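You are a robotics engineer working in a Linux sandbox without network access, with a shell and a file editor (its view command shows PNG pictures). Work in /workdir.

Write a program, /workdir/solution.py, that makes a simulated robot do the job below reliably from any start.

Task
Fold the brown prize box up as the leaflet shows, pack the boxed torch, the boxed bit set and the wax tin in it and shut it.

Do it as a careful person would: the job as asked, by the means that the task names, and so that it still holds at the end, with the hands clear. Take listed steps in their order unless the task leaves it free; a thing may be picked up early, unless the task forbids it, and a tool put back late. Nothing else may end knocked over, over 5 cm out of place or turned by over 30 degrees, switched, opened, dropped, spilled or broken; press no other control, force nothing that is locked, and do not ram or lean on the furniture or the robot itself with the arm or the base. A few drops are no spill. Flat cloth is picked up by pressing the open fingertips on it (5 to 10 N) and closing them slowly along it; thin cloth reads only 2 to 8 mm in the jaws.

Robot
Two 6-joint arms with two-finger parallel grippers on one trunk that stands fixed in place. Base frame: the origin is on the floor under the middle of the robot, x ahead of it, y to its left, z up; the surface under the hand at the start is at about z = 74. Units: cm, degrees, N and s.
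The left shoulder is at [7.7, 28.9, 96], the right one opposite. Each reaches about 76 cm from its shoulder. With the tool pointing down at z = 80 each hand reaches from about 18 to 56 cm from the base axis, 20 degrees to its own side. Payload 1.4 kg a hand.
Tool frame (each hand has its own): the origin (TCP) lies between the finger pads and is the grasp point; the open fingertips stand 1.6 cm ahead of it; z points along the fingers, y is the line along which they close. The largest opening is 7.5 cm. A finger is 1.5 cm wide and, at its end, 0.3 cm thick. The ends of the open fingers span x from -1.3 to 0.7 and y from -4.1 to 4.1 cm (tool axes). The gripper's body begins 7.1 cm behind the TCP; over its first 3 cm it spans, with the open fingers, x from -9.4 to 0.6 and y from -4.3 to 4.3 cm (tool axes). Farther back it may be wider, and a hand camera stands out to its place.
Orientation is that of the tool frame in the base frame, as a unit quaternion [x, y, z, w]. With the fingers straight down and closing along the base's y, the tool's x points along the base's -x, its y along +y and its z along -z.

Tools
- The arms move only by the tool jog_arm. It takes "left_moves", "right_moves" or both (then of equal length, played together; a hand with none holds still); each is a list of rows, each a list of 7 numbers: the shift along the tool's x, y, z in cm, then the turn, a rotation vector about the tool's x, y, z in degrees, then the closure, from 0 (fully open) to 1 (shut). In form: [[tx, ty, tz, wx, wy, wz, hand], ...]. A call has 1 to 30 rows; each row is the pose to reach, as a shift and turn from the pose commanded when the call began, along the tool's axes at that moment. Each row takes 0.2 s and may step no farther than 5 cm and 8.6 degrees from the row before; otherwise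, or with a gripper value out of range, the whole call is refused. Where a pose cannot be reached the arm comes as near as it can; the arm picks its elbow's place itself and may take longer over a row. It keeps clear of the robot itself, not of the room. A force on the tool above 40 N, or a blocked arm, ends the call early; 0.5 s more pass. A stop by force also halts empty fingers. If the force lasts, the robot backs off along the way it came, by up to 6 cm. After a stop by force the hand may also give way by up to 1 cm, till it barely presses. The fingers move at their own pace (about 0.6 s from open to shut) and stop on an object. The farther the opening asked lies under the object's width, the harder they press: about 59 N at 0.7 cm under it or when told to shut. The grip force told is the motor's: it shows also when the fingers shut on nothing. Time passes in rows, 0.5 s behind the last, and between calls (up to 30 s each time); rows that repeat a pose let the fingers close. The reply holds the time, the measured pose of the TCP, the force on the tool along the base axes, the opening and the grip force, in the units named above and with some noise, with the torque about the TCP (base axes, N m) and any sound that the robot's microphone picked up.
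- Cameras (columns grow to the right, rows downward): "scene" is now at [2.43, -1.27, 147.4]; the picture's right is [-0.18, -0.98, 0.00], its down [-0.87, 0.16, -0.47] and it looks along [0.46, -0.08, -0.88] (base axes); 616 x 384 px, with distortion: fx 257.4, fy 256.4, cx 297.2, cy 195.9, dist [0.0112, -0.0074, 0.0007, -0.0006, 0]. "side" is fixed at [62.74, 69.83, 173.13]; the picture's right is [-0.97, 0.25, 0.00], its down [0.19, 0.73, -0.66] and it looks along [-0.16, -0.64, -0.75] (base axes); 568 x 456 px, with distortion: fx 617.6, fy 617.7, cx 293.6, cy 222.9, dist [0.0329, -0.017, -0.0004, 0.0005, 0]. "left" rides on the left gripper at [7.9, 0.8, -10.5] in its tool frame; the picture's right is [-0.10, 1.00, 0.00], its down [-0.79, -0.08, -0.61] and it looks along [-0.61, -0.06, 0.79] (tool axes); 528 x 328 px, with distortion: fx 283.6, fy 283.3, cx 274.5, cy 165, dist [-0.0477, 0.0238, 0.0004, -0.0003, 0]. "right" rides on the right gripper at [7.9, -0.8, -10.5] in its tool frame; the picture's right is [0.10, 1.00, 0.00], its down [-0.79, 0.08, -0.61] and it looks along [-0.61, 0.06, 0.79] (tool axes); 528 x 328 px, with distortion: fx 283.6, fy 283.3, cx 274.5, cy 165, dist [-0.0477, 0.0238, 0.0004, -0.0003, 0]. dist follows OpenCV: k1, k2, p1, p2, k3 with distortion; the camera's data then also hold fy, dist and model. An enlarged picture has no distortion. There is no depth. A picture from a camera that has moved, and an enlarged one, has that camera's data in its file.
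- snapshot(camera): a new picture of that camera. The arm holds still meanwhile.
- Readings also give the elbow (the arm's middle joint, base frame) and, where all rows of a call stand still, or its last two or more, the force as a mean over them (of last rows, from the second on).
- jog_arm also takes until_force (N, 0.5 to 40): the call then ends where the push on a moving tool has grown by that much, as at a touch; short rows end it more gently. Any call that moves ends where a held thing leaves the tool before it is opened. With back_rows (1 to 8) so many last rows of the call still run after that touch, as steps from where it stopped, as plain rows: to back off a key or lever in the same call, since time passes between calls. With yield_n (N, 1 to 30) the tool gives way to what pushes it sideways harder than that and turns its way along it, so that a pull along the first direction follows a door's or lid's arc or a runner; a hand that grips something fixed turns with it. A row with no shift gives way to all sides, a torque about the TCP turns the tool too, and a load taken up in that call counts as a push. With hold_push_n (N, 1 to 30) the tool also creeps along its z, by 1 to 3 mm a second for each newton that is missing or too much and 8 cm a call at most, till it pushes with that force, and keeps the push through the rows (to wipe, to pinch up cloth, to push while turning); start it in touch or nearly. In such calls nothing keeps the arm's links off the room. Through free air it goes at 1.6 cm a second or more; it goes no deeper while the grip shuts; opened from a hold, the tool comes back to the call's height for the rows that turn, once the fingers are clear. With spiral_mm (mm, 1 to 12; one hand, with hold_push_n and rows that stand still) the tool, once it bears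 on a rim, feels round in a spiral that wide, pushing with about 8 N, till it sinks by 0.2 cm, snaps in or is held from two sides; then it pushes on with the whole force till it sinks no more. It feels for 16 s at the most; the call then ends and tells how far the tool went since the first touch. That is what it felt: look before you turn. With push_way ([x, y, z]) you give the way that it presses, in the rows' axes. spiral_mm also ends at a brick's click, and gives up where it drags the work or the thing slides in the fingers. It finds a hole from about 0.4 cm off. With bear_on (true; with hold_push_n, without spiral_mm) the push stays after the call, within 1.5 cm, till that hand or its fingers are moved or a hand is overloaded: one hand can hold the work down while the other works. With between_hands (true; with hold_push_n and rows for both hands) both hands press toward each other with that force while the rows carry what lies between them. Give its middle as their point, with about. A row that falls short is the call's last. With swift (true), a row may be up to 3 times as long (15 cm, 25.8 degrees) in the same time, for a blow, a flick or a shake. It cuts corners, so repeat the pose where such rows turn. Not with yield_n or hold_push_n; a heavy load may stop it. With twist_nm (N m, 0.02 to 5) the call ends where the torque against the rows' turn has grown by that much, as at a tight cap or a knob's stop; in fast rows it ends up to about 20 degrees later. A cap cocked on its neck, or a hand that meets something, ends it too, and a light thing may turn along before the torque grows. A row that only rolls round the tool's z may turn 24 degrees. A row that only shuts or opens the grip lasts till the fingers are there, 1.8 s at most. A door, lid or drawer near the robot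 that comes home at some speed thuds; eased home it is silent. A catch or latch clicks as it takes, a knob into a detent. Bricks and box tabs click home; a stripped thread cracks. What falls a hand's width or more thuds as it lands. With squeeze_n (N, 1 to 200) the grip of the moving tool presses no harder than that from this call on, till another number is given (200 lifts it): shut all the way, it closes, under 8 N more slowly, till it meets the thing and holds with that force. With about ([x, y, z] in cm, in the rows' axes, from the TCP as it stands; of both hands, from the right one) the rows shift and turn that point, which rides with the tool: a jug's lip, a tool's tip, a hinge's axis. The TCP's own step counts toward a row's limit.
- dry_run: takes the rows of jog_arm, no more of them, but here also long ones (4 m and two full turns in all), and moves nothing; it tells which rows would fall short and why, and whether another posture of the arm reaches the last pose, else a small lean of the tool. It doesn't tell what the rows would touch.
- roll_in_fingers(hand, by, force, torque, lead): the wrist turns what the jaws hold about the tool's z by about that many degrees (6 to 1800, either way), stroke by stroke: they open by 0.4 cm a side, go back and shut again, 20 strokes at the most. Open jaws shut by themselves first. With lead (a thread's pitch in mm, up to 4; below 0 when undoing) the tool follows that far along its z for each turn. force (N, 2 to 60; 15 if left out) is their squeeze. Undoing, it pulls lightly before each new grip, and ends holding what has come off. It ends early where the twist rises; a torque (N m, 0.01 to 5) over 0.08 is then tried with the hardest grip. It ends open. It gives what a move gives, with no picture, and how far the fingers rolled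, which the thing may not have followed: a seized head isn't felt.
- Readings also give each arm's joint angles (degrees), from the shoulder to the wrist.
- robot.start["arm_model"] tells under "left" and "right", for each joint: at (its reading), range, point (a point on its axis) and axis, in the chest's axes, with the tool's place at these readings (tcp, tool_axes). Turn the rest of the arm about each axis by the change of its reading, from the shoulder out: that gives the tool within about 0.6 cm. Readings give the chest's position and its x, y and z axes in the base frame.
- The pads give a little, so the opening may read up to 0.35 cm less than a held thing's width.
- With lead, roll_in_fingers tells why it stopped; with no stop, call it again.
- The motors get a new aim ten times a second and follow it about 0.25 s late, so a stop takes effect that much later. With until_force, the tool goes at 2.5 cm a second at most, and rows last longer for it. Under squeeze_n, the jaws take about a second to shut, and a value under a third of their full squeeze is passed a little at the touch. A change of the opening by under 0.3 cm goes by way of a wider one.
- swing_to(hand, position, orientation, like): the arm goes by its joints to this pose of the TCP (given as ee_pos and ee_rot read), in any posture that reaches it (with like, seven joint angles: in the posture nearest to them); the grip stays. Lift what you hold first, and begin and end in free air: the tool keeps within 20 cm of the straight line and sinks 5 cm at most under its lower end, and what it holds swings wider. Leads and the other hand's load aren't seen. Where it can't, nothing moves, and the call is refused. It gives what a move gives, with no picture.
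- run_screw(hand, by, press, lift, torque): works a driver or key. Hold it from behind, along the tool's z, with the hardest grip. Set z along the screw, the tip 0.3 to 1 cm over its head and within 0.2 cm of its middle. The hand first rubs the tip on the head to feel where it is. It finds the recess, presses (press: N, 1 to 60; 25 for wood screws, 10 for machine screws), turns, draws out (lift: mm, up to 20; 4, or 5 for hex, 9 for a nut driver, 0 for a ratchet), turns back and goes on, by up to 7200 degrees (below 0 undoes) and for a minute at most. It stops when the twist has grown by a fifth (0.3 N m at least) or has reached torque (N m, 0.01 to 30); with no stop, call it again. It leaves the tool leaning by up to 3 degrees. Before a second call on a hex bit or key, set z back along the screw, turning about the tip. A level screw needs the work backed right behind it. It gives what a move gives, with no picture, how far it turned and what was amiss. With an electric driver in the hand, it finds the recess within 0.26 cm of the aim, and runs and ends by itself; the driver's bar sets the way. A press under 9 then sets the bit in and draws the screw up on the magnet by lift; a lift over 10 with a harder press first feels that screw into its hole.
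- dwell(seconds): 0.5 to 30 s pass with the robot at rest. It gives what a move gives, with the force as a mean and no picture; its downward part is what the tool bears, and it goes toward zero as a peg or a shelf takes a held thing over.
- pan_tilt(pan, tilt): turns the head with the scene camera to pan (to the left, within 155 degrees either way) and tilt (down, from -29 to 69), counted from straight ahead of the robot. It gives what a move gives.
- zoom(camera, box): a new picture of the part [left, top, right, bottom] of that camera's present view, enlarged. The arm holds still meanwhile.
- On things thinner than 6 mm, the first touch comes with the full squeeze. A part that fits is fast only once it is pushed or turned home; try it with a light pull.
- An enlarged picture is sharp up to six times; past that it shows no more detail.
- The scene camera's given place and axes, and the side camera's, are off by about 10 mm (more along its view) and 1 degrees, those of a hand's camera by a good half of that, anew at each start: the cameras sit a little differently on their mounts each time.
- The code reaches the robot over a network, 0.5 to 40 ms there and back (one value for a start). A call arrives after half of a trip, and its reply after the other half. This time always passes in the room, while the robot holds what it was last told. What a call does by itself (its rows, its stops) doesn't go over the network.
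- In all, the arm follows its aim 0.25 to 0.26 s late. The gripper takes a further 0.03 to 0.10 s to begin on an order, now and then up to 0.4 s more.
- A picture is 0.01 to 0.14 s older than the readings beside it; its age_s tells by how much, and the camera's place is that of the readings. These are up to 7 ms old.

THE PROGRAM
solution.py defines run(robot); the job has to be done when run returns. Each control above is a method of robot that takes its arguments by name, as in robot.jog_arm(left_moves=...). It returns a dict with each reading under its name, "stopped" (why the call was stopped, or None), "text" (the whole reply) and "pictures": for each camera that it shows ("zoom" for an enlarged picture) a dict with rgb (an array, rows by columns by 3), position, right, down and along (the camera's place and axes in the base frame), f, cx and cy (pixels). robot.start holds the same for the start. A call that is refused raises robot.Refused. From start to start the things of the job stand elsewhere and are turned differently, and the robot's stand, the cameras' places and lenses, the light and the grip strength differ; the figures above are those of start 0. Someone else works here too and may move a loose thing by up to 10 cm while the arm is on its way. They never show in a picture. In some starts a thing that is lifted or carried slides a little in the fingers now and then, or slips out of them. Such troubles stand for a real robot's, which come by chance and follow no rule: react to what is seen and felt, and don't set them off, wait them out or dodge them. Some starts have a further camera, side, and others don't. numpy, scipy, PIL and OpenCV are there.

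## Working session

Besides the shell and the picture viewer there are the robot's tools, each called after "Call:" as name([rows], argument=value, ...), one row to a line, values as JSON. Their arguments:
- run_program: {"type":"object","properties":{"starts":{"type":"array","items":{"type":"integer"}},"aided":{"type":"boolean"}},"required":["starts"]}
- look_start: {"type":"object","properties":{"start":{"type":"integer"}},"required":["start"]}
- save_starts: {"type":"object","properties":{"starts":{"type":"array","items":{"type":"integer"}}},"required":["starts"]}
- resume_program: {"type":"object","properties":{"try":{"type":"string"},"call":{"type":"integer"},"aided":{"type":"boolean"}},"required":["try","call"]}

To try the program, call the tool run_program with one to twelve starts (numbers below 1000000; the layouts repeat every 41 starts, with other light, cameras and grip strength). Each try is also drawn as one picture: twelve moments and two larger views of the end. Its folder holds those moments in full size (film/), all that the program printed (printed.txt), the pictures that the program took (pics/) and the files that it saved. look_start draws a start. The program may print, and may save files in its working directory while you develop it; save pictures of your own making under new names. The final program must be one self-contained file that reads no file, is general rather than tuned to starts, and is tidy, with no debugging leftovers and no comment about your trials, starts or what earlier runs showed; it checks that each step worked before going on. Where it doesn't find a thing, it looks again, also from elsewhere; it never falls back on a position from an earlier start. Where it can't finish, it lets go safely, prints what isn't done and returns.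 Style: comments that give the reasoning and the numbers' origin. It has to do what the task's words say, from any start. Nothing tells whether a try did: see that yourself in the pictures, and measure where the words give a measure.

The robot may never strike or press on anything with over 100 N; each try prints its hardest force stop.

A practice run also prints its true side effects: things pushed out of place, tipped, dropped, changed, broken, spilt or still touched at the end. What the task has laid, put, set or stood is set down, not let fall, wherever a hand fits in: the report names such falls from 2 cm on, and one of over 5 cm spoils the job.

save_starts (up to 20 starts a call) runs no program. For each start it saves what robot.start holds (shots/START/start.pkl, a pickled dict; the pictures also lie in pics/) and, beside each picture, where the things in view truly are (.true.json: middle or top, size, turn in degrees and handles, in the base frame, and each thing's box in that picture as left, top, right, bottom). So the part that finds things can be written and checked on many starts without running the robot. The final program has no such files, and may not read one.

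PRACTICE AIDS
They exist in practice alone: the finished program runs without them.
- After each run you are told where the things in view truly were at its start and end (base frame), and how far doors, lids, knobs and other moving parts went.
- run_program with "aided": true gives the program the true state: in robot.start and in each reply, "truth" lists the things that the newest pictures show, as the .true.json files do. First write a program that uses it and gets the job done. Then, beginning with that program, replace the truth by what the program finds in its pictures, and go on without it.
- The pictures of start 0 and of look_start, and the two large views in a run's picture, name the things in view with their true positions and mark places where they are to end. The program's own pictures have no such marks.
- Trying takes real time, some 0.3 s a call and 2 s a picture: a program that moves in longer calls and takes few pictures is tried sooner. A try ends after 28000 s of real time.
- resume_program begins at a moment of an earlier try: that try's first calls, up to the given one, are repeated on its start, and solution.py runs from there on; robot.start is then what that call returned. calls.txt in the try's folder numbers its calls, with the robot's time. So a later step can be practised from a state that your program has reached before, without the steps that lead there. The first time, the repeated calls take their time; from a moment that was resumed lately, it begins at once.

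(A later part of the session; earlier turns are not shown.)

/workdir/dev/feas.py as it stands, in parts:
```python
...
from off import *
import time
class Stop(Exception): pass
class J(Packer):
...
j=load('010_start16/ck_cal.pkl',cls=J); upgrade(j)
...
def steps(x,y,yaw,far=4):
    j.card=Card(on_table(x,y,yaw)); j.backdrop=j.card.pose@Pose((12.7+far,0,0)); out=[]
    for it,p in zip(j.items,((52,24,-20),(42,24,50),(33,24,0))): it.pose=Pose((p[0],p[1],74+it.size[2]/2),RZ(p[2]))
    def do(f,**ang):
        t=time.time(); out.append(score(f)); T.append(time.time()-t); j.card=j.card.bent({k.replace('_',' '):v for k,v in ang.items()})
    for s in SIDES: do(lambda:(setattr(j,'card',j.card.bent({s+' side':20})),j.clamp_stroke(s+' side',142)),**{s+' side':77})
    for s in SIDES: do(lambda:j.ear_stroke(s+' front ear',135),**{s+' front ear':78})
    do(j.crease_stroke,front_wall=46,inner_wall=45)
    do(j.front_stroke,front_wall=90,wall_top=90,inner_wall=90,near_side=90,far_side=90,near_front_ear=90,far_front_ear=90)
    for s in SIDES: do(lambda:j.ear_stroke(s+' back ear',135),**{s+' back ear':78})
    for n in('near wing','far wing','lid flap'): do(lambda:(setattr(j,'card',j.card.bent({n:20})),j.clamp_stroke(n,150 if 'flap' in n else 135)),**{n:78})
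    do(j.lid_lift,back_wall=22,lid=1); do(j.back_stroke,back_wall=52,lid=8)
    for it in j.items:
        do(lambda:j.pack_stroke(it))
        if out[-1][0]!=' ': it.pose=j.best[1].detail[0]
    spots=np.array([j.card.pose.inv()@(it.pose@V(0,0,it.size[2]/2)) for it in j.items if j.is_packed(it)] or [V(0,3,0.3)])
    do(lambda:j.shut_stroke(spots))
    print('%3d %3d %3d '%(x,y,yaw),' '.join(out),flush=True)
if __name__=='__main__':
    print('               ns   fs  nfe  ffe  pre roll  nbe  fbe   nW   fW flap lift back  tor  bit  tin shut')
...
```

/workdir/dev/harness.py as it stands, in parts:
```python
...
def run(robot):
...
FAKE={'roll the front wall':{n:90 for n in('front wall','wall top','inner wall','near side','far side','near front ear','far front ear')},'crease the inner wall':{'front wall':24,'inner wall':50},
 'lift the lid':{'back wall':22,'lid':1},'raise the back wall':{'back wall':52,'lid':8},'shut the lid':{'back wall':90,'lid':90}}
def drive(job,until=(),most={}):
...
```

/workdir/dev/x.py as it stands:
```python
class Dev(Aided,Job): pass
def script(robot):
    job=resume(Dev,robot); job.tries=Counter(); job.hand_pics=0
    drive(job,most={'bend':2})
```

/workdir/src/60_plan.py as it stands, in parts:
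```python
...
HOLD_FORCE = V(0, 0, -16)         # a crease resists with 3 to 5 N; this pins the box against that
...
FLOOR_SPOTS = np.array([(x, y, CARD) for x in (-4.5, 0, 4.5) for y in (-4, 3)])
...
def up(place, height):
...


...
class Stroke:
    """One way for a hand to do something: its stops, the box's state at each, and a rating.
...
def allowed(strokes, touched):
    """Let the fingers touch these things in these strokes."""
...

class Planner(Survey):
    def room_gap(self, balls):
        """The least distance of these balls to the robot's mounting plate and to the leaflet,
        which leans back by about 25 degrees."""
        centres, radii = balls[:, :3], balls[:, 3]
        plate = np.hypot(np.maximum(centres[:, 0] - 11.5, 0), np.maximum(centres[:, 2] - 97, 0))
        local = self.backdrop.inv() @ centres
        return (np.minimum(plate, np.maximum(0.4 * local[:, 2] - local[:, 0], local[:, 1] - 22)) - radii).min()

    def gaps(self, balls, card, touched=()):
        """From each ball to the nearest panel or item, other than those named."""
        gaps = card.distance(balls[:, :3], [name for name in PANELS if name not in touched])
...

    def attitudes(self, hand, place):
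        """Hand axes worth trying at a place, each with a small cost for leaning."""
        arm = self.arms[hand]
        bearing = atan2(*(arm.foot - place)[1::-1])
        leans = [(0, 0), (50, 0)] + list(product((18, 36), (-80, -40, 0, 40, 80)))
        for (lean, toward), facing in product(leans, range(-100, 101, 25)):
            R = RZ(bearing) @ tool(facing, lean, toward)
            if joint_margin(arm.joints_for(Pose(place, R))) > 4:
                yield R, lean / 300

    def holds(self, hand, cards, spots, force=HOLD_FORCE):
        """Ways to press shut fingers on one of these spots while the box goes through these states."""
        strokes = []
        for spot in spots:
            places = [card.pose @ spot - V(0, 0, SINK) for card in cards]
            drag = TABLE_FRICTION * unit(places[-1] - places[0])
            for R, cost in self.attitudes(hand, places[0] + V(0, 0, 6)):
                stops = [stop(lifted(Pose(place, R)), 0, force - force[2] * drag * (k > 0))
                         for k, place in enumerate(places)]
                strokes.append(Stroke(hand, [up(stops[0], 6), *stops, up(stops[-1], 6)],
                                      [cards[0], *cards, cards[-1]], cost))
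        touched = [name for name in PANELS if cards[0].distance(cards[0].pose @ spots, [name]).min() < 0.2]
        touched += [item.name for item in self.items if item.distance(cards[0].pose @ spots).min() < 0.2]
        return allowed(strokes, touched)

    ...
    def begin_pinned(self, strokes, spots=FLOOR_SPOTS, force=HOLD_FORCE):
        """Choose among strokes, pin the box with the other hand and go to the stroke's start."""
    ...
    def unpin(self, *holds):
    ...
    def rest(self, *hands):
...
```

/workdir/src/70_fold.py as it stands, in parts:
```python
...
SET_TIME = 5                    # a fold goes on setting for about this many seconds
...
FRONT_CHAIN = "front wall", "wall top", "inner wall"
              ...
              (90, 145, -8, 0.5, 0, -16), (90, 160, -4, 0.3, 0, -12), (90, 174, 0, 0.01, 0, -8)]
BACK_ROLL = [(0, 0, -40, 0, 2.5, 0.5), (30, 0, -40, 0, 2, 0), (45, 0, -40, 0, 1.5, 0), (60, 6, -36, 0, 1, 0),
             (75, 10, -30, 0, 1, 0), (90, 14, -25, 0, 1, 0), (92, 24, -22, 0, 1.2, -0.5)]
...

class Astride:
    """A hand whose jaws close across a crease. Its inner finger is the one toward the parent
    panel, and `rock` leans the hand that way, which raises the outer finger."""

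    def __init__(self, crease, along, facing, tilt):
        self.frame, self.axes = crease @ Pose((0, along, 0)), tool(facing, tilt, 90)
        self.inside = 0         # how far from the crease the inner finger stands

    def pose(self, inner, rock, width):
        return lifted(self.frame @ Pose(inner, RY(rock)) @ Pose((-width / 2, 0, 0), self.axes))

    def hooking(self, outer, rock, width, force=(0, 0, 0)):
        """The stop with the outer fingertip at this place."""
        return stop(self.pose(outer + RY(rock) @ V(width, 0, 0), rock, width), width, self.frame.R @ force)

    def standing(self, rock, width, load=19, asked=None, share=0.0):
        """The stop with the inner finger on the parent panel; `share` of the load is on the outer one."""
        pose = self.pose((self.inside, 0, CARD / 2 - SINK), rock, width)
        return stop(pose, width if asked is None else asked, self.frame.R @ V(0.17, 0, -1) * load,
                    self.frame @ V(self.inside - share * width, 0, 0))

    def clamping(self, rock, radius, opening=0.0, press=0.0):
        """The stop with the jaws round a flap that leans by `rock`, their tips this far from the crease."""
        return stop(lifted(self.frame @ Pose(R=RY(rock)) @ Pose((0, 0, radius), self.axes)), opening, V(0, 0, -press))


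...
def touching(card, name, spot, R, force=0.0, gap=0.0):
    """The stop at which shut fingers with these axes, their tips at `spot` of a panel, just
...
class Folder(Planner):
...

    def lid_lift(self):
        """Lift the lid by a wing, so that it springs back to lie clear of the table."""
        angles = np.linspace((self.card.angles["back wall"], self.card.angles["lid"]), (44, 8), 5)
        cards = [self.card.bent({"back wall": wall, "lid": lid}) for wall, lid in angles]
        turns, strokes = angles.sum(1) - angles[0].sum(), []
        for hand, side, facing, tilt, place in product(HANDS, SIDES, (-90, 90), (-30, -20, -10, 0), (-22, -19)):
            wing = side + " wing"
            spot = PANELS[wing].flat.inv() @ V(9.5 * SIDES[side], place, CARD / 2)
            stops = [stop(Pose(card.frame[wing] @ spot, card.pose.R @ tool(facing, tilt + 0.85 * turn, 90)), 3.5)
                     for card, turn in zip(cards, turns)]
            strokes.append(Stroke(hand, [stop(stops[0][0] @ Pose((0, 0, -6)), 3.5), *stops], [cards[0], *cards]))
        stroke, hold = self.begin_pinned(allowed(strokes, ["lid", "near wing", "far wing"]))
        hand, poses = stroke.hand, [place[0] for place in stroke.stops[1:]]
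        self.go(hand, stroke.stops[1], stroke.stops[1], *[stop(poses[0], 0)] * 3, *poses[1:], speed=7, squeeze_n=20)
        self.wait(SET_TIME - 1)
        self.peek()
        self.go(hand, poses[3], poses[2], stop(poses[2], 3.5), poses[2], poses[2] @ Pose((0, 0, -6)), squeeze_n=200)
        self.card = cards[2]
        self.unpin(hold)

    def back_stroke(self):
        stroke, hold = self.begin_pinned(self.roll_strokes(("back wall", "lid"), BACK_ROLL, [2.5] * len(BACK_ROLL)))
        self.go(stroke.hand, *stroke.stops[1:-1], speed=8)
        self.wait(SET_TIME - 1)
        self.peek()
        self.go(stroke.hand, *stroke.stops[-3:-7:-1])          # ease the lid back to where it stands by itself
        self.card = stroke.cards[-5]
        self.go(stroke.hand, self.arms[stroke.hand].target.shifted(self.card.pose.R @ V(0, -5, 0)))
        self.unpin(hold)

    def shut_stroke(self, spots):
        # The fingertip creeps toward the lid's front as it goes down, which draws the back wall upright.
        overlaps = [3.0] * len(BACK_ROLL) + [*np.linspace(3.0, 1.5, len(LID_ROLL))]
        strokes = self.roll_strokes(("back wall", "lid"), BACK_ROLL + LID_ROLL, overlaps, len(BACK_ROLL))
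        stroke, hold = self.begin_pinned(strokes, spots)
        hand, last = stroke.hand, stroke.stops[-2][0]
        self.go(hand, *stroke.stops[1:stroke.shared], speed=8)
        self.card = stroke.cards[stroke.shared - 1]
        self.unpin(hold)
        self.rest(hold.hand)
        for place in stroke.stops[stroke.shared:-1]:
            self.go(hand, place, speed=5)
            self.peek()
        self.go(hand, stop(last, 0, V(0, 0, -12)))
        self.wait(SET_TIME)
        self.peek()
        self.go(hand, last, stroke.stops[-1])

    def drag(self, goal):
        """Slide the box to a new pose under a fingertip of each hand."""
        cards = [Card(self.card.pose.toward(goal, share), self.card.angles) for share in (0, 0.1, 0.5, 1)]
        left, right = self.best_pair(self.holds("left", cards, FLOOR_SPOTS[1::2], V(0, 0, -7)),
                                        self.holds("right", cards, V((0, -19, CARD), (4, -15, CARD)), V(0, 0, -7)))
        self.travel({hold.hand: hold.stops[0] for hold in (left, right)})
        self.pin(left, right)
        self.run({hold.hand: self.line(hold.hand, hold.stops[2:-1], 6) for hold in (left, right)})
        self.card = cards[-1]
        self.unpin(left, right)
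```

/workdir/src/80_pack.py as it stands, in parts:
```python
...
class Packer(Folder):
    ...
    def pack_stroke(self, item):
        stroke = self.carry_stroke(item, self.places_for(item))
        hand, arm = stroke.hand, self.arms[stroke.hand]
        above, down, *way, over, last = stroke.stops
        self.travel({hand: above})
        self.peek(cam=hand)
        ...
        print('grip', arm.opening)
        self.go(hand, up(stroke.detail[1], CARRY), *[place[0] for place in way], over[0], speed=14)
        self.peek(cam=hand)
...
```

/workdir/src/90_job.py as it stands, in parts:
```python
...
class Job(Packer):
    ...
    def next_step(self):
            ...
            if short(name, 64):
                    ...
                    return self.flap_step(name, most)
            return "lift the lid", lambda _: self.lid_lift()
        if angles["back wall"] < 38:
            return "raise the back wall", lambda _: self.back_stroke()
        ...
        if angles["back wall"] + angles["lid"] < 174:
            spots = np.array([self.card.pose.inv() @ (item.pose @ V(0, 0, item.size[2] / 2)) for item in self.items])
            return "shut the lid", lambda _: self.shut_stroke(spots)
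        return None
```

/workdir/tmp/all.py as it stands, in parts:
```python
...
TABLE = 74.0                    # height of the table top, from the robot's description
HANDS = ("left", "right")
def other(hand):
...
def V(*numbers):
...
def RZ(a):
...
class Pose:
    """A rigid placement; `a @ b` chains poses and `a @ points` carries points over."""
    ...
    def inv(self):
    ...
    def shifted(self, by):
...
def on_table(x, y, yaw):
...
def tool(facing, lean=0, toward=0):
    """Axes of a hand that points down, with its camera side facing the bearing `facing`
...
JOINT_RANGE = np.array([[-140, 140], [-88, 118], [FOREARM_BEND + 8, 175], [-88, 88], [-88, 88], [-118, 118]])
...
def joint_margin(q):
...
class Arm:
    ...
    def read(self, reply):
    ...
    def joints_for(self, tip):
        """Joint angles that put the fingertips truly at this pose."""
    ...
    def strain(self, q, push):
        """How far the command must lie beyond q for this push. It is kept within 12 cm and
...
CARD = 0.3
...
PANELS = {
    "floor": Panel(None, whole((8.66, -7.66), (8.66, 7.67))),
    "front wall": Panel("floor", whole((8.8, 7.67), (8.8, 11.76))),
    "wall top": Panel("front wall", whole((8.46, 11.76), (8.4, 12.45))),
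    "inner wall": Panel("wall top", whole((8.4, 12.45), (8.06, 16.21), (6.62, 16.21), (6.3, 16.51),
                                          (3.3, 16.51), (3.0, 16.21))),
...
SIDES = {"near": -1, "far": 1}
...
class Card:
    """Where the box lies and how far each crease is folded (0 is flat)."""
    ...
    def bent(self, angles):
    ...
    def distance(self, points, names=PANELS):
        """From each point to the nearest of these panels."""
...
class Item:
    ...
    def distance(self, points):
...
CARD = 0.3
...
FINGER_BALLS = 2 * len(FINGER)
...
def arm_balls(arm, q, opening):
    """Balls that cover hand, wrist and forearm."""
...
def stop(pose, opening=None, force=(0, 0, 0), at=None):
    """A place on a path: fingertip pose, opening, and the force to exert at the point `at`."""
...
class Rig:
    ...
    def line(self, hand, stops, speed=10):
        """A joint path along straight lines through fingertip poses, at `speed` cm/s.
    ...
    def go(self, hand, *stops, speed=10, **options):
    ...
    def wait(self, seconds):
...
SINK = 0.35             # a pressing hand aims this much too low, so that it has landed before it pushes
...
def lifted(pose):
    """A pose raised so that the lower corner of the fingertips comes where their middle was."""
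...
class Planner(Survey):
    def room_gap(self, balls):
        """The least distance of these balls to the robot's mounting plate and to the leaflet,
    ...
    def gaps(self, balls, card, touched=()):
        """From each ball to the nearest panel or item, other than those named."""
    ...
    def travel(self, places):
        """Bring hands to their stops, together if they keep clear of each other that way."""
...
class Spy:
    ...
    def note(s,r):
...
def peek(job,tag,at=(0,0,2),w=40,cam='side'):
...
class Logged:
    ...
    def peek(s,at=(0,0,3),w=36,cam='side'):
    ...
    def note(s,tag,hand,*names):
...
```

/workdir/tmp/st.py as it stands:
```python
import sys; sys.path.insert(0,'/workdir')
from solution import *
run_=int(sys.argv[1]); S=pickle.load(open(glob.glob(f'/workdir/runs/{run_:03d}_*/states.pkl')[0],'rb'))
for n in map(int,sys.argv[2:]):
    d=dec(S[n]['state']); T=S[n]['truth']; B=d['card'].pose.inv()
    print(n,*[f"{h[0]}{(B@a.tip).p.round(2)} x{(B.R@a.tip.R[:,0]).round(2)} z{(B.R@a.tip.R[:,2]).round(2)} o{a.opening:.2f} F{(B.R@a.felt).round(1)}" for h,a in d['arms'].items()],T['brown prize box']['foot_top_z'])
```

```bash
cd /workdir; cp src/70_fold.py tmp/70_fold_old2.py; python - <<'E'
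import re
p='src/60_plan.py'; s=open(p).read()
s=s.replace('''        return (np.minimum(plate, np.maximum(0.4 * local[:, 2] - local[:, 0], local[:, 1] - 22)) - radii).min()''','''        leaflet = np.maximum(0.4 * local[:, 2] - local[:, 0], local[:, 1] - 22)
        return (np.min([plate, leaflet, centres[:, 1] - self.wall], 0) - radii).min()''')
s=s.replace('class Planner(Survey):\n','class Planner(Survey):\n    wall = -52.5\n\n')
open(p,'w').write(s)
p='src/70_fold.py'; s=open(p).read()
a=s.index('    def lid_lift(self):'); b=s.index('    def drag(self, goal):')
s=s[:a]+'''    def back_stroke(self):
        """Swing the lid up by a wing. A pull along the lid keeps its own crease from bending instead."""
        angles = np.linspace((self.card.angles["back wall"], self.card.angles["lid"]), (86, 12), 7)
        cards = [self.card.bent({"back wall": wall, "lid": lid}) for wall, lid in angles]
        turns, strokes = angles.sum(1) - angles[0].sum(), []
        for hand, side, facing, tilt, follow, place in product(HANDS, SIDES, (-90, 90), (-30, -15, 0), (0.7, 0.85), (-22, -19)):
            wing = side + " wing"
            spot = PANELS[wing].flat.inv() @ V(9.5 * SIDES[side], place, CARD / 2)
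            stops = [stop(Pose(card.frame[wing] @ spot, card.pose.R @ tool(facing, angles[0].sum() + tilt + follow * turn, 90)), 3.5)
                     for card, turn in zip(cards, turns)]
            strokes.append(Stroke(hand, [stop(stops[0][0] @ Pose((0, 0, -6)), 3.5), *stops], [cards[0], *cards], 0.85 - follow))
        stroke, hold = self.begin_pinned(allowed(strokes, ["near wing", "far wing"]))
        hand, poses = stroke.hand, [place[0] for place in stroke.stops[1:]]
        pulling = [stop(pose, 0, -4 * card.frame["lid"].R[:, 0]) for pose, card in zip(poses, cards)]
        self.go(hand, stroke.stops[1], stroke.stops[1], *[stop(poses[0], 0)] * 3, speed=7, squeeze_n=20)
        for place in pulling[1:]:
            self.go(hand, place, speed=7)
            self.note(self.arms[hand].opening, hand, 'back wall', 'lid')
        self.wait(SET_TIME - 1)
        self.peek()
        self.go(hand, poses[5], poses[4], stop(poses[4], 3.5), poses[4], poses[4] @ Pose((0, 0, -5)), squeeze_n=200)
        self.card = cards[4]
        self.rest(hand)
        self.unpin(hold)

    def shut_stroke(self):
        begun = self.card.angles["back wall"], self.card.angles["lid"]
        steps = [(*begun, 0.5, 0.5)] + [step for step in SHUTTING if sum(step[:2]) > sum(begun) + 5]
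        cards = [self.card.bent({"back wall": wall, "lid": lid}) for wall, lid, *_ in steps]
        strokes = []
        for hand, along in product(HANDS, (0, -3, 3, -6, 6)):
            spot = V(-LID_LEVER, along, 0)
            for R, cost in self.attitudes(hand, cards[0].frame["lid"] @ spot, (18, 36, 50)):
                beside = touching(cards[0], "lid", spot, R, gap=1.2)
                sweep = [stop(touching(card, "lid", spot, R)[0], 0, card.pose.R @ V(0, *step[2:])) for card, step in zip(cards, steps)]
                standoff = np.linalg.norm(sweep[0][0].p - cards[0].frame["lid"] @ spot)
                strokes.append(Stroke(hand, [stop(beside[0] @ Pose((0, 0, -4)), 0), beside, *sweep, up(sweep[-1], 5)],
                                      [cards[0]] * 2 + cards + cards[-1:], cost + standoff / 10 + abs(along) / 40))
        stroke, hold = self.begin_pinned(allowed(strokes, ["lid", "near wing", "far wing"]), V(*product((-5, 0, 5), [7.3], [4.4])))
        hand = stroke.hand
        self.go(hand, stroke.stops[1])
        for place in stroke.stops[2:-1]:
            self.go(hand, place, speed=4)
            self.peek()
        self.card = cards[-1]
        self.pusher = stroke.stops[-2]
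        self.holder = hold.stops

'''+s[b:]
a=s.index('BACK_ROLL = ['); b=s.index('class Astride')
s=s[:a]+'''LID_LEVER = 5.5
SHUTTING = [(62, 14, 1.7, 0.8), (76, 26, 2.2, 0.6), (86, 36, 2.5, -0.2), (90, 45, 2.5, -1), (90, 55, 2.2, -2), (90, 68, 1.5, -3)]


'''+s[b:]
open(p,'w').write(s)
p='src/60_plan.py'; s=open(p).read()
s=s.replace('def attitudes(self, hand, place):','def attitudes(self, hand, place, leans=(18, 36)):')
s=s.replace('leans = [(0, 0), (50, 0)] + list(product((18, 36), (-80, -40, 0, 40, 80)))','leans = {(0, 0), (50, 0), *product(leans, (-80, -40, 0, 40, 80))}')
open(p,'w').write(s)
p='dev/feas.py'; s=open(p).read()
s=s.replace("    for s in SIDES: do(lambda:(setattr(j,'card',j.card.bent({s+' side':20}))","    if os.environ.get('LATE'):\n        j.card=j.card.bent({n:90 if 'front' in n or 'side' in n or n in FRONT_CHAIN else 78 for n in PANELS if n not in('floor','back wall','lid')}); return late(x,y,yaw,do,out)\n    for s in SIDES: do(lambda:(setattr(j,'card',j.card.bent({s+' side':20}))")
s=s.replace("    do(j.lid_lift,back_wall=22,lid=1); do(j.back_stroke,back_wall=52,lid=8)","    late(x,y,yaw,do,out)\ndef late(x,y,yaw,do,out):\n    do(j.back_stroke,back_wall=45,lid=5)")
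s=s.replace("do(lambda:j.shut_stroke(spots))","do(j.shut_stroke)").replace('import time','import time,os')
open(p,'w').write(s)
E
cat dev/off.py; LATE=1 python dev/feas.py 38,-10,0 38,-5,0 38,0,0 34,-5,0 42,-5,0; python tmp/st.py 62 407 417 2>&1 | tail -5; grep -n "lift lid" runs/062*/printed.txt | cut -c1-400
```

```text
import sys,runpy,pickle,glob,json
src=''.join(open(f).read() for f in sorted(glob.glob('/workdir/src/*.py')))+open('/workdir/dev/harness.py').read()
exec(compile(src,'/workdir/tmp/all.py','exec')); open('/workdir/tmp/all.py','w').write(src)
class Dummy:
    def __init__(s): s._r=s; s.truth={}
def load(path,n=None,cls=None): return load_state(cls or Folder,Dummy(),'/workdir/runs/'+path if n is None else state_of(path,n))
def trace(run,calls,hand):
    S=pickle.load(open(glob.glob(f'/workdir/runs/{run:03d}_*/states.pkl')[0],'rb'))
    for n in calls:
        if n not in S: continue
        j=load_state(Folder,Dummy(),S[n]); a=j.arms[hand]; B=j.card.pose.inv(); t=B@a.tip; g=B@a.target
        c=true_card(S[n]['truth'].values()); d=B@j.fix@c.pose
        print(n,'f-',t@V(0,-a.opening/2,0),'f+',t@V(0,a.opening/2,0),'err',t.p-g.p,to_rotvec(t.R@g.R.T).round(1),'o %.2f/%.2f'%(a.opening,a.asked_opening),'F',(B.R@a.felt).round(0),'box',d.p[:2])
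from PIL import Image
def pic(f):
    d=json.load(open(f[:-4]+'.json')); d['rgb']=np.array(Image.open(f).convert('RGB')); return d
def save(ims,cols=2,scale=1,out='/workdir/tmp/m.png'):
    ims=[cv2.resize(i,None,fx=scale,fy=scale,interpolation=cv2.INTER_AREA) for i in ims]; h=max(i.shape[0] for i in ims); w=max(i.shape[1] for i in ims)
    M=np.zeros((h*((len(ims)-1)//cols+1),w*cols,3),np.uint8)
    for k,i in enumerate(ims): M[k//cols*h:k//cols*h+i.shape[0],k%cols*w:k%cols*w+i.shape[1]]=i if i.ndim==3 else i[...,None]
    cv2.imwrite(out,M[...,::-1])
def dots(im,uv,c):
    for u in uv:
        if abs(u).max()<3000: cv2.circle(im,(int(u[0]*8),int(u[1]*8)),8,c,-1,cv2.LINE_AA,3)
               ns   fs  nfe  ffe  pre roll  nbe  fbe   nW   fW flap lift back  tor  bit  tin shut
 38 -10   0    xx l 10 l  8 l  8   xx
 38  -5   0    xx l  7 l 10 l 10   xx
 38   0   0    xx l  7 l 10   xx   xx
 34  -5   0    xx l  6 l 10 l  8   xx
 42  -5   0    xx l  8 l  8 l  9 r -3
[1.  0.9 1.5 1.8 8.4]
407 l[-17.74  47.57  25.32] x[-0.81 -0.56 -0.2 ] z[ 0.19  0.08 -0.98] o0.00 F[ 0.1 -0.1 -1. ] r[-11.43 -28.64  25.82] x[-0.91  0.3  -0.28] z[ 0.25 -0.13 -0.96] o3.98 F[-0.4  0.2 -0. ] [74.0, 74.3]
417 l[-17.34  47.76  25.34] x[-0.81 -0.54 -0.2 ] z[ 0.19  0.08 -0.98] o0.00 F[ 0.  -0.3 -2. ] r[-11.57 -28.5   26.  ] x[-0.91  0.3  -0.29] z[ 0.26 -0.13 -0.96] o3.50 F[-0.3 -0.4 -1.7] [74.0, 74.3]
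6:lift lid flap <1.00 r[  0 -26]z[ 0 -1]> | sq:0/6.8 9:25/6.5 | sq:9/6.8 14:46/6.1 [398 775s] (37.9,-11.6,-3.6) lf=22
8:lift lid <0.94 r[  9 -22]z[ 0 -5] l[-4  3]z[-3  1]> [413]  r[  8.3 -16.5  11.2]e[-0.3 -0.6 -0.6]o0.3F[-1  2  4] (38.9,-11.5,-4.8) bw=43 l=5 nbe=84 fbe=84 fW=89
```

```bash
cd /workdir; cat > dev/why.py <<'E'
import sys;sys.path.insert(0,'/workdir/dev')
from feas import *
def why(self,stroke):
    arm=self.arms[stroke.hand]; out={}
    def put(n,v,k,x=''):
        if v<out.get(n,(9,))[0]: out[n]=(round(float(v),1),k,x)
    for k,(pose,o,push) in enumerate(stroke.stops):
        q=arm.joints_for(pose); card=stroke.cards[k]; m=np.minimum(q-JOINT_RANGE[:,0],JOINT_RANGE[:,1]-q)
        put('joint',(min(m.min(),joint_margin(q+arm.strain(q,push)))-2)/6,k,int(m.argmin()))
        balls=arm_balls(arm,q,o); body=balls[FINGER_BALLS:]
        g=self.gaps(balls,card,stroke.touched); b=balls[g.argmin()]
        put('fing',g.min()/0.6,k,min((n for n in PANELS if n not in stroke.touched),key=lambda n:card.distance(b[None,:3],[n])[0])); g=self.gaps(body,card); put('body',g.min()/1.2,k,int(g.argmin()))
        put('table',(body[:,2]-body[:,3]-TABLE-2).min()/1.2,k); put('room',self.room_gap(balls)/1.5,k)
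    return sorted(out.items(),key=lambda kv:kv[1][0])
class W(J):
    def best_pair(s,strokes,holds):
        B=s.card.pose.inv()
        for name,ws in(('strokes',strokes),('holds',holds)):
          for h in HANDS:
            R=sorted(((why(s,k),k) for k in ws if k.hand==h),key=lambda r:-r[0][0][1][0]+r[1].cost)
            print(name,h,len(R),'ok',sum(r[0][0][1][0]>0 for r in R))
            for w,k in R[:s.top if name=='strokes' else 1]:
                if w[0][1][0]>-3: print('  ',(B@k.stops[1][0].p).round(),(-B.R@k.stops[1][0].R[:,2]).round(1),(B.R@k.stops[1][0].R[:,0]).round(1),'%.2f'%k.cost,[x for x in w[:2] if x[1][0]<1])
        return super().best_pair(strokes,holds)
j.__class__=W; j.top=5
def put(x,y,yaw,far=4,**ang):
    j.card=Card(on_table(x,y,yaw),{**{n:90 if 'front' in n or 'side' in n or n in FRONT_CHAIN else 78 for n in PANELS if n not in('floor','back wall','lid')},**{k.replace('_',' '):v for k,v in ang.items()}})
    j.backdrop=j.card.pose@Pose((12.7+far,0,0))
    for it,p in zip(j.items,((52,24,-20),(42,24,50),(33,24,0))): it.pose=Pose((p[0],p[1],74+it.size[2]/2),RZ(p[2]))
if __name__=='__main__': exec(sys.argv[1])
E
python dev/why.py "put(38,-10,0); print(score(j.back_stroke)); put(38,-10,0,back_wall=45,lid=5); print(score(j.shut_stroke))"
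```

```text
strokes left 48 ok 0
   [ -9. -22.   1.] [0. 0. 1.] [0. 1. 0.] 0.00 [('joint', (-1.8, 0, 2)), ('room', (0.2, 1, ''))]
   [  9. -22.   1.] [-0.  -0.3  1. ] [0.  1.  0.3] 0.00 [('joint', (-1.8, 0, 2)), ('fing', (-1.0, 1, 'near side'))]
   [  9. -19.   1.] [-0.  -0.3  1. ] [0.  1.  0.3] 0.00 [('joint', (-1.8, 0, 2)), ('fing', (0.2, 7, 'lid flap'))]
   [  9. -22.   1.] [0. 0. 1.] [0. 1. 0.] 0.00 [('joint', (-1.8, 0, 2)), ('fing', (-0.5, 1, 'floor'))]
   [ -9. -22.   1.] [-0.  -0.3  1. ] [0.  1.  0.3] 0.00 [('joint', (-1.9, 0, 3)), ('room', (-0.3, 1, ''))]
strokes right 48 ok 1
   [ -9. -19.   1.] [-0.  -0.5  0.9] [ 0.  -0.9 -0.5] 0.15 []
   [ -9. -22.   1.] [-0.  -0.5  0.9] [ 0.  -0.9 -0.5] 0.15 [('joint', (-0.1, 0, 5)), ('fing', (-0.1, 7, 'lid flap'))]
   [ -9. -19.   1.] [-0.  -0.5  0.9] [ 0.  -0.9 -0.5] 0.00 [('joint', (-0.8, 7, 3))]
   [ -9. -19.   1.] [-0.  -0.3  1. ] [ 0.  -1.  -0.3] 0.15 [('joint', (-0.8, 7, 3))]
   [ -9. -22.   1.] [-0.  -0.5  0.9] [ 0.  -0.9 -0.5] 0.00 [('joint', (-1.6, 7, 3))]
holds left 478 ok 45
   [ 0.  3. -0.] [-0.   0.3  1. ] [-1. -0. -0.] 0.06 []
holds right 644 ok 34
   [-4.  3. -0.] [0. 0. 1.] [-1.  -0.3  0. ] 0.00 []
  xx
strokes left 190 ok 0
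   [ -6. -18.   4.] [-0.7  0.3  0.6] [-0.2  0.8 -0.6] 0.75 [('body', (-0.9, 2, 11)), ('room', (-0.9, 1, ''))]
   [ -6. -18.   4.] [-0.7  0.3  0.6] [0.6 0.7 0.3] 0.65 [('room', (-1.3, 0, ''))]
   [ -6. -21.   2.] [-0.3  0.7  0.6] [0.9 0.3 0.1] 1.06 [('fing', (-0.9, 4, 'lid flap')), ('body', (-0.9, 2, 8))]
   [ -6. -18.   4.] [-0.7  0.3  0.6] [ 0.4  0.9 -0. ] 0.71 [('room', (-1.4, 1, '')), ('body', (0.2, 2, 8))]
   [ -6. -18.   4.] [-0.7  0.3  0.6] [0.7 0.4 0.6] 0.65 [('room', (-1.6, 0, '')), ('table', (0.5, 1, ''))]
strokes right 693 ok 1
   [  0. -16.   6.] [ 0.  -0.8  0.6] [-0.   0.6  0.8] 0.24 [('room', (-0.1, 0, '')), ('body', (0.9, 2, 8))]
   [  6. -16.   6.] [-0.  -0.8  0.6] [0.  0.6 0.8] 0.39 [('room', (0.0, 0, '')), ('body', (0.8, 2, 6))]
   [  6. -16.   6.] [-0.  -0.8  0.6] [-0.4  0.6  0.7] 0.39 [('body', (0.0, 2, 8)), ('room', (0.2, 0, ''))]
   [  3. -16.   6.] [-0.  -0.8  0.6] [0.  0.6 0.8] 0.31 [('room', (-0.1, 0, '')), ('body', (0.9, 2, 6))]
   [ -3. -16.   6.] [ 0.  -0.8  0.6] [-0.   0.6  0.8] 0.31 [('room', (-0.2, 0, '')), ('body', (0.8, 2, 8))]
holds left 303 ok 0
   [0. 7. 4.] [0.3 0.5 0.8] [-0.5 -0.7  0.6] 0.12 [('fing', (-0.0, 5, 'front wall'))]
holds right 324 ok 0
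   [0. 7. 4.] [-0.5  0.4  0.8] [ 0.3 -0.8  0.5] 0.12 [('fing', (-0.0, 5, 'front wall'))]
  xx
```

```bash
cd /workdir; python - <<'E'
p='src/60_plan.py'; s=open(p).read()
s=s.replace("[name]).min() < 0.2]","[name]).min() < 0.6]")
s=s.replace("def holds(self, hand, cards, spots, force=HOLD_FORCE):","def holds(self, hand, cards, spots, force=HOLD_FORCE):")
s=s.replace('def attitudes(self, hand, place, leans=(18, 36)):','def attitudes(self, hand, place):')
s=s.replace('leans = {(0, 0), (50, 0), *product(leans, (-80, -40, 0, 40, 80))}','leans = [(0, 0), *product((18, 36, 50), (-80, -40, 0, 40, 80))]')
open(p,'w').write(s)
p='src/70_fold.py'; s=open(p).read()
s=s.replace("(86, 12), 7)","(84, 6), 7)").replace("(-30, -15, 0), (0.7, 0.85), (-22, -19))","(-40, -30, -20), (0.55, 0.65, 0.75), (-20.5, -18.5))").replace("0.85 - follow))","0.75 - follow))")
s=s.replace('''self.begin_pinned(allowed(strokes, ["near wing", "far wing"]))''','''self.begin_pinned(allowed(strokes, ["near wing", "far wing"]), np.vstack([FLOOR_SPOTS, RIM_SPOTS]))''')
s=s.replace('V(*product((-5, 0, 5), [7.3], [4.4]))','RIM_SPOTS').replace("LID_LEVER = 5.5","RIM_SPOTS = V(*product((-5, 0, 5), [7.3], [4.4]))\nLID_LEVER = 5.5")
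a=s.index('        for hand, along in product(HANDS, (0, -3, 3, -6, 6)):'); b=s.index('        stroke, hold = self.begin_pinned(allowed(strokes, ["lid", "near wing"')
s=s[:a]+'''        for hand, along, first in product(HANDS, (0, -4, 4), (7, 9.5, 12)):
            spots = [V(-np.interp(wall + lid, (sum(begun), 100), (first, LID_LEVER)), along, 0) for wall, lid, *_ in steps]
            for R, cost in self.attitudes(hand, cards[0].frame["lid"] @ spots[0]):
                beside = touching(cards[0], "lid", spots[0], R, gap=1.5)
                sweep = [stop(touching(card, "lid", spot, R)[0], 0, card.pose.R @ V(0, *step[2:]))
                         for card, spot, step in zip(cards, spots, steps)]
                strokes.append(Stroke(hand, [stop(beside[0] @ Pose((0, 0, -2)), 0), beside, *sweep, up(sweep[-1], 5)],
                                      [cards[0]] * 2 + cards + cards[-1:], cost + first / 30 + abs(along) / 40))
'''+s[b:]
open(p,'w').write(s)
E
python dev/why.py "put(38,-10,0); print(score(j.back_stroke)); put(38,-10,0,back_wall=45,lid=5); print(score(j.shut_stroke))" | grep -v "^holds" | cut -c1-170; LATE=1 python dev/feas.py 38,-10,0 38,-5,0 38,0,0 34,-5,0 42,-5,0 38,-7,-12 38,-7,12
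```

```text
strokes left 72 ok 0
   [  9. -20.   1.] [-0.  -0.3  0.9] [0.  0.9 0.3] 0.00 [('joint', (-2.2, 0, 3)), ('fing', (-1.4, 1, 'near side'))]
   [  9. -18.   1.] [-0.  -0.3  0.9] [0.  0.9 0.3] 0.00 [('joint', (-2.2, 0, 3)), ('fing', (-1.1, 7, 'lid flap'))]
   [  9. -20.   1.] [-0.  -0.3  0.9] [0.  0.9 0.3] 0.10 [('joint', (-2.2, 0, 3)), ('fing', (-1.4, 1, 'near side'))]
   [  9. -18.   1.] [-0.  -0.3  0.9] [0.  0.9 0.3] 0.10 [('joint', (-2.2, 0, 3)), ('fing', (-1.9, 7, 'lid flap'))]
   [  9. -20.   1.] [-0.  -0.3  0.9] [0.  0.9 0.3] 0.20 [('joint', (-2.2, 0, 3)), ('fing', (-1.4, 1, 'near side'))]
strokes right 72 ok 12
   [ -9. -18.   1.] [-0.  -0.5  0.9] [ 0.  -0.9 -0.5] 0.00 []
   [ -9. -18.   1.] [-0.  -0.3  0.9] [ 0.  -0.9 -0.3] 0.10 []
   [ -9. -20.   1.] [-0.  -0.3  0.9] [ 0.  -0.9 -0.3] 0.10 []
   [ -9. -20.   1.] [-0.  -0.3  0.9] [ 0.  -0.9 -0.3] 0.20 []
   [ -9. -18.   1.] [-0.  -0.3  0.9] [ 0.  -0.9 -0.3] 0.20 []
   [0. 7. 4.] [-0.   0.3  1. ] [-0.9  0.3 -0.1] 0.06 []
   [0. 7. 4.] [-0.3 -0.   1. ] [-0.9 -0.3 -0.3] 0.06 []
r  5
strokes left 222 ok 0
   [ -4. -22.   2.] [-0.3  0.7  0.6] [ 0.8  0.6 -0.2] 0.50 [('body', (-1.5, 1, 8)), ('fing', (-1.4, 3, 'lid flap'))]
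   [ -4. -22.   2.] [-0.3  0.7  0.6] [ 0.5  0.7 -0.5] 0.50 [('body', (-1.5, 1, 8)), ('fing', (-1.1, 4, 'lid flap'))]
   [ -4. -25.   6.] [-0.3  0.7  0.6] [ 0.8  0.6 -0.2] 0.67 [('fing', (-1.4, 0, 'lid flap')), ('body', (-1.4, 3, 7))]
   [  0. -21.   4.] [-0.7  0.3  0.6] [0.7 0.4 0.6] 0.40 [('joint', (-1.8, 0, 2)), ('room', (-1.6, 0, ''))]
   [  0. -20.   4.] [-0.7  0.3  0.6] [0.6 0.8 0.3] 0.40 [('joint', (-1.8, 0, 2)), ('room', (-1.5, 0, ''))]
strokes right 1258 ok 146
   [  4. -19.   5.] [-0.  -0.8  0.6] [-0.8 -0.3 -0.4] 0.50 []
   [  0. -21.   6.] [-0.  -0.6  0.8] [-0.8 -0.4 -0.3] 0.44 [('fing', (0.9, 2, 'lid flap'))]
   [ -4. -21.   6.] [-0.  -0.6  0.8] [-0.8 -0.4 -0.3] 0.54 [('fing', (0.9, 2, 'lid flap'))]
   [  0. -20.   8.] [-0.4 -0.4  0.8] [-0.7  0.7 -0. ] 0.44 [('fing', (0.7, 3, 'lid flap')), ('body', (0.9, 3, 8))]
   [  0. -22.   6.] [-0.4 -0.4  0.8] [-0.7 -0.4 -0.6] 0.44 [('body', (0.7, 2, 8)), ('fing', (0.8, 2, 'lid flap'))]
   [-5.  7.  4.] [0.  0.8 0.6] [-1.  0. -0.] 0.17 []
   [0. 7. 4.] [-0.6  0.5  0.6] [-0.5 -0.9  0.2] 0.17 []
r  5
               ns   fs  nfe  ffe  pre roll  nbe  fbe   nW   fW flap lift back  tor  bit  tin shut
 38 -10   0  r  5 l 10 l  8 l  8 r  5
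 38  -5   0  r  6 l  7 l 10 l 10 r  5
 38   0   0  r  6 l  7 l 10   xx r  5
 34  -5   0  r  8 l  6 l 10 l  8 r  5
 42  -5   0  r  5 l  8 l  8 l  9 r  5
 38  -7 -12  r  8 l 10 l 10 l 10 r  5
 38  -7  12  r  8 l  2 l 10 l 10 r  5
[2.6 1.2 1.3 1.5 9. ]
```

```bash
cd /workdir; python - <<'E'
p='src/70_fold.py'; s=open(p).read()
a=s.index("        for place in stroke.stops[2:-1]:\n            self.go(hand, place, speed=4)\n            self.peek()"); b=s.index('    def drag(self, goal):')
s=s[:a]+'''        for place in stroke.stops[2:-1]:
            self.go(hand, place, speed=4)
            self.note('', hand, 'back wall', 'lid', 'near wing', 'far wing')
            if place in stroke.stops[-4:]: self.peek(w=26)
        self.card = cards[-1]
        self.go(hold.hand, up(hold.stops[-2], 0), hold.stops[-2][0] @ Pose((0, 0, -3)))
        self.tuck(hand, *stroke.detail)

    def tuck(self, hand, spot, R):
        cards = [self.card, *[self.card.bent({"lid": lid, "lid flap": flap}) for lid, flap in TUCKING]]
        downs = [touching(card, "lid", spot, R, force) for card, force in zip(cards, (3, 4, 7))]
        strokes = []
        for along in (spot[1], -3, 3):
            face = V(-1.8, along, 0)
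            for R, cost in self.attitudes(other(hand), cards[0].frame["lid flap"] @ face):
                beside = touching(cards[0], "lid flap", face, R, gap=1.5)
                pushes = [touching(card, "lid flap", face, R, force) for card, force in zip(cards, (0, 4, 4))]
                standoff = np.linalg.norm(pushes[1][0].p - cards[1].frame["lid flap"] @ face)
                strokes.append(Stroke(other(hand), [up(beside, 1), beside, *pushes], cards[:1] * 2 + cards, cost + standoff / 3))
        still = Stroke(hand, downs, cards)
        stroke, _ = self.best_pair(allowed(strokes, ["lid", "lid flap", *FRONT_CHAIN]), allowed([still], ["lid"]))
        mate = stroke.hand
        self.travel({mate: stroke.stops[1]})
        for down, push in zip(downs, stroke.stops[2:]):
            self.run({hand: self.line(hand, [down], 3), mate: self.line(mate, [push], 3)})
            self.peek(w=26)
        shut = self.card.bent({"lid": 88, "lid flap": 90})
        self.go(hand, touching(shut, "lid", spot, downs[0][0].R, 14), speed=2)
        self.peek(w=26)
        self.go(mate, push[0].shifted(self.card.pose.R @ V(0, 3, 1.5)), speed=4)
        self.peek(w=26)
        top = stop(lifted(Pose(self.card.pose @ V(0, 5.3, 4.4 - SINK), push[0].R)), 0, V(0, 0, -15))
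        self.go(mate, up(push, 5)[0].shifted(self.card.pose.R @ V(0, 3, 0)), up(top, 5), up(top, 0), top, speed=6)
        self.go(hand, up(downs[-1], 4))
        self.wait(SET_TIME)
        self.peek(w=26)
        self.go(mate, up(top, 0), up(top, 4), speed=2)
        self.peek(w=26)
        self.card = shut

'''+s[b:]
s=s.replace("if place in stroke.stops[-4:]: self.peek(w=26)","if any(place is p for p in stroke.stops[-4:]): self.peek(w=26)")
s=s.replace("cost + first / 30 + abs(along) / 40))","cost + first / 30 + abs(along) / 40, (spots[-1], R)))")
s=s.replace("SHUTTING = [","TUCKING = [(68, 108), (79, 102)]\nSHUTTING = [")
open(p,'w').write(s)
p='src/80_pack.py'; s=open(p).read()
s=s.replace("over[0], speed=14)","over[0], speed=14, carrying=True)")
open(p,'w').write(s)
p='src/90_job.py'; s=open(p).read()
s=s.replace('''            return "lift the lid", lambda _: self.lid_lift()\n''','')
s=s.replace('''            spots = np.array([self.card.pose.inv() @ (item.pose @ V(0, 0, item.size[2] / 2)) for item in self.items])\n''','').replace('shut_stroke(spots)','shut_stroke()')
s=s.replace('angles["back wall"] < 38','angles["back wall"] < 33')
open(p,'w').write(s)
p='dev/harness.py'; s=open(p).read()
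s=s.replace("{'back wall':52,'lid':8}","{'back wall':45,'lid':3}")
open(p,'w').write(s)
E
./build.sh dev/x.py; python dev/mock0.py 16 62 407 2>&1 | tail -12 | cut -c1-220; ls -d runs/062*
```

```text
raise back wall <0.58 r[  9 -18]z[ 0 -6] l[-5  7]z[0 6]> 0.0:-0,0e-1.9,0.3 0.0:-0,0e-1.8,1.1 0.0:-0,0e-1.6,0.5 0.0:-0,0e-1.3,0.8 0.0:-0,0e-1.0,1.1 0.0:-0,0e-0.6,1.3 
pack boxed torch <0.85 l[13 32]z[-3  0]> grip 0.0

pack boxed bit set <0.85 l[-11  26]z[-2 -1]> grip 0.0

pack wax tin <0.75 l[-2 33]z[0 0]> grip 0.0

shut lid <0.44 r[  0 -22]z[ 0 -6] l[-5  7]z[0 6]> :-0,0,76,77e0.6,0.6 :-0,0,76,77e1.0,0.7 :-0,0,76,77e0.9,0.2 :-0,0,76,77e0.8,-0.3 :-0,0,76,77e0.7,-0.5 :-0,0,76,77e0.4,-0.8 :-0,0,76,77e-0.1,-1.2 <0.84 l[-3  8]z[2 2] r[ 0
DONE
end call 470 t 125.50000000000001 cpu 20
mock ok 125.50000000000001 63
runs/062_start16
```

Call:
resume_program(try="runs/062_start16", call=407, aided=true)

```text
start 16: the program ran to its end; ended at 839 s after 17 calls; force stops 0; side effects: none; picture: runs/063_start16/film.png
truly, at the start (base frame, cm): brown prize box middle [40.1, -11.9, 74.1], turned -177.0 degrees; boxed torch middle [54.6, 19.0, 75.3], turned -179.0 degrees; brown prize box inside top [40.1, -12.1, 74.3], turned -177.0 degrees; boxed bit set middle [30.2, 15.0, 75.0], turned -155.0 degrees; wax tin middle [40.4, 21.6, 75.0], turned 174.0 degrees; brown prize box right side middle [29.4, -12.4, 74.1], turned to 0.0 degrees (shut 90.0, open 0.0); brown prize box right front ear middle [29.0, -2.5, 74.1], turned to -0.0 degrees (shut 90.0, open 0.0); brown prize box right back ear middle [29.8, -22.0, 74.1], turned to 0.0 degrees (shut 90.0, open 0.0); brown prize box front wall middle [39.7, -2.2, 74.1], turned to -0.0 degrees (shut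 90.0, open 0.0); steel ball middle [37.3, 32.0, 75.9], turned -90.0 degrees; brown prize box wall top middle [39.5, 0.2, 74.1], turned to 0.0 degrees (shut 90.0, open 0.0); brown prize box inner wall middle [39.4, 2.5, 74.1], turned to 0.0 degrees (shut 90.0, open 0.0); steel ball middle [37.3, 36.0, 75.9], turned -90.0 degrees; brown prize box back wall middle [40.5, -21.6, 74.1], turned to -0.0 degrees (shut 90.0, open 0.0); teal cell middle [41.5, 33.8, 75.7], turned -90.0 degrees; thumb nut middle [30.2, 39.5, 74.6], turned -90.0 degrees
truly, at the end (base frame, cm): brown prize box middle [39.3, -11.8, 74.1], turned 177.0 degrees; boxed torch middle [54.6, 19.0, 75.3], turned -179.0 degrees; brown prize box inside top [39.3, -12.0, 74.3], turned 177.0 degrees; boxed bit set middle [30.2, 15.0, 75.0], turned -155.0 degrees; wax tin middle [40.4, 21.6, 75.0], turned 174.0 degrees; brown prize box lid flap middle [38.1, -36.9, 80.9], turned to 76.1 degrees (shut 90.0, open 0.0); brown prize box right lid wing middle [29.9, -29.6, 78.5], turned to 76.4 degrees (shut 90.0, open 0.0); thumb nut middle [30.2, 39.5, 74.6], turned -90.0 degrees; thumb nut middle [30.2, 45.5, 74.6], turned -90.0 degrees; steel ball middle [37.3, 36.0, 75.9], turned -90.0 degrees; steel ball middle [37.3, 40.0, 75.9], turned -90.0 degrees; steel ball middle [37.3, 32.0, 75.9], turned -90.0 degrees; steel ball middle [37.3, 44.0, 75.9], turned -90.0 degrees; brown prize box lid middle [38.4, -30.3, 77.0], turned to 10.7 degrees (shut 90.0, open 0.0); teal cell middle [41.5, 33.8, 75.7], turned -90.0 degrees; teal cell middle [41.5, 42.2, 75.7], turned -90.0 degrees
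truly, parts that move: brown prize box right side turns from 90 (shut) to 0 (open) degrees: 0 at the start, 0 to 88.8 on the way, 88.8 at the end; brown prize box right front ear turns from 90 (shut) to 0 (open) degrees: -0 at the start, -0 to 91 on the way, 89.5 at the end; brown prize box right back ear turns from 90 (shut) to 0 (open) degrees: 0 at the start, 0 to 83.2 on the way, 82.8 at the end; brown prize box front wall turns from 90 (shut) to 0 (open) degrees: -0 at the start, -0 to 90.6 on the way, 89.3 at the end; brown prize box wall top turns from 90 (shut) to 0 (open) degrees: 0 at the start, 0 to 86 on the way, 85.5 at the end; brown prize box inner wall turns from 90 (shut) to 0 (open) degrees: 0 at the start, 0 to 93.5 on the way, 93.5 at the end; brown prize box back wall turns from 90 (shut) to 0 (open) degrees: -0 at the start, -0.2 to 25.6 on the way, 7.8 at the end; brown prize box right lid wing turns from 90 (shut) to 0 (open) degrees: 0.3 at the start, 0.2 to 133.6 on the way, 76.4 at the end
resumed 062_start16 407
raise back wall <0.58 r[  9 -18]z[ 0 -6] l[-5  7]z[0 6]> 0.26:6,4e-0.6,-0.3 0.26:9,9e-1.1,-0.1 0.26:13,14e-1.6,0.4 0.26:20,16e-2.2,1.2 0.26:23,23e-2.8,2.2 0.26:26,31e-3.2,3.3 [419]  r[ 9.  -9.9 14.2]e[ 0.5 -3.1  3.3]o0.3F[-1  6 -1] (39.3,-10.4,-3.0) bw=26 l=31 fW=89
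[424 839s] (38.3,-12.0,-1.3) bw=8 l=11
HALT raise the back wall
end call 424 t 839.2 cpu 4
```

```bash
cd /workdir; python - <<'E'
p='src/70_fold.py'; s=open(p).read()
s=s.replace("(84, 6), 7)","(88, 14), 7)").replace("(0.55, 0.65, 0.75), (-20.5, -18.5))","(0.4, 0.5, 0.6), (-19.5, -17.5))").replace("0.75 - follow))","0.6 - follow))")
s=s.replace('''["near wing", "far wing"]), np.vstack([FLOOR_SPOTS, RIM_SPOTS]))''','''["near wing", "far wing"]), force=V(0, 0, -22))''')
s=s.replace('-4 * card.frame["lid"]','-2 * card.frame["lid"]').replace("* 3, speed=7, squeeze_n=20)","* 5, speed=7, squeeze_n=10)")
s=s.replace("RIM_SPOTS = V(*product((-5, 0, 5), [7.3], [4.4]))","RIM_SPOTS = V(*product((-8.7, 8.7), (2, 4), [4.2]))")
s=s.replace("(90, 55, 2.2, -2), (90, 68, 1.5, -3)]","(90, 56, 2.2, -2)]")
s=s.replace("cards = [self.card, *[self.card.bent({\"lid\": lid, \"lid flap\": flap}) for lid, flap in TUCKING]]","cards = [self.card.bent({\"lid\": lid, \"lid flap\": max(flap, self.card.angles[\"lid flap\"])}) for lid, flap in TUCKING]")
s=s.replace("TUCKING = [(68, 108)","TUCKING = [(67, 0), (68, 108)")
s=s.replace("        self.travel({mate: stroke.stops[1]})\n","        self.travel({mate: stroke.stops[1]})\n        self.go(hand, downs[0], speed=3)\n")
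open(p,'w').write(s)
E
python dev/why.py "j.top=2; put(38,-12,0); print(score(j.back_stroke)); put(38,-12,0,back_wall=45,lid=5); print(score(j.shut_stroke))" | cut -c1-170; LATE=1 python dev/feas.py 38,-12,0 38,-5,0 34,-5,0 42,-5,0
```

```text
strokes left 72 ok 0
   [  9. -19.   1.] [-0.  -0.3  0.9] [0.  0.9 0.3] 0.00 [('joint', (-2.2, 0, 3)), ('fing', (-1.2, 7, 'lid'))]
   [  9. -17.   1.] [-0.  -0.3  0.9] [0.  0.9 0.3] 0.00 [('joint', (-2.2, 0, 3)), ('fing', (-1.9, 7, 'lid flap'))]
strokes right 72 ok 2
   [ -9. -19.   1.] [-0.  -0.3  0.9] [ 0.  -0.9 -0.3] 0.00 []
   [ -9. -17.   1.] [-0.  -0.3  0.9] [ 0.  -0.9 -0.3] 0.00 []
holds left 562 ok 26
   [4. 3. 0.] [-0.   0.3  1. ] [-0.9  0.4 -0.1] 0.06 [('fing', (0.9, 1, 'far side')), ('body', (0.9, 6, 12))]
holds right 848 ok 30
   [0. 3. 0.] [-0.2  0.2  1. ] [-1.  -0.2 -0.2] 0.06 []
  xx
strokes left 151 ok 0
   [ -4. -22.   2.] [-0.3  0.7  0.6] [ 0.8  0.6 -0.2] 0.50 [('body', (-1.5, 1, 8)), ('fing', (-1.4, 3, 'lid flap'))]
   [ -4. -22.   2.] [-0.3  0.7  0.6] [ 0.5  0.7 -0.5] 0.50 [('body', (-1.5, 2, 3)), ('fing', (-1.2, 4, 'lid flap'))]
strokes right 1256 ok 83
   [  4. -22.   6.] [-0.1 -0.6  0.8] [-0.6 -0.6 -0.5] 0.54 [('fing', (0.8, 2, 'lid flap'))]
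   [  0. -22.   6.] [-0.1 -0.6  0.8] [-0.6 -0.6 -0.5] 0.44 [('fing', (0.7, 2, 'lid flap'))]
holds left 414 ok 0
   [-9.  2.  4.] [-0.6 -0.2  0.8] [0.8 0.3 0.6] 0.12 [('fing', (0.0, 6, 'near wing')), ('room', (0.6, 5, ''))]
holds right 562 ok 1
   [-9.  2.  4.] [-0.6 -0.5  0.6] [-0.2 -0.7 -0.7] 0.17 [('room', (0.1, 1, '')), ('fing', (0.1, 5, 'near wing'))]
r -8
               ns   fs  nfe  ffe  pre roll  nbe  fbe   nW   fW flap lift back  tor  bit  tin shut
 38 -12   0    xx l 10 l  7 l  7 r -8
 38  -5   0    xx l  7 l 10 l 10 r -5
 34  -5   0    xx l  6 l 10 l  8   xx
 42  -5   0    xx l  8 l  8 l  9 r -4
[ 1.4  0.8  1.4  1.7 24.3]
```

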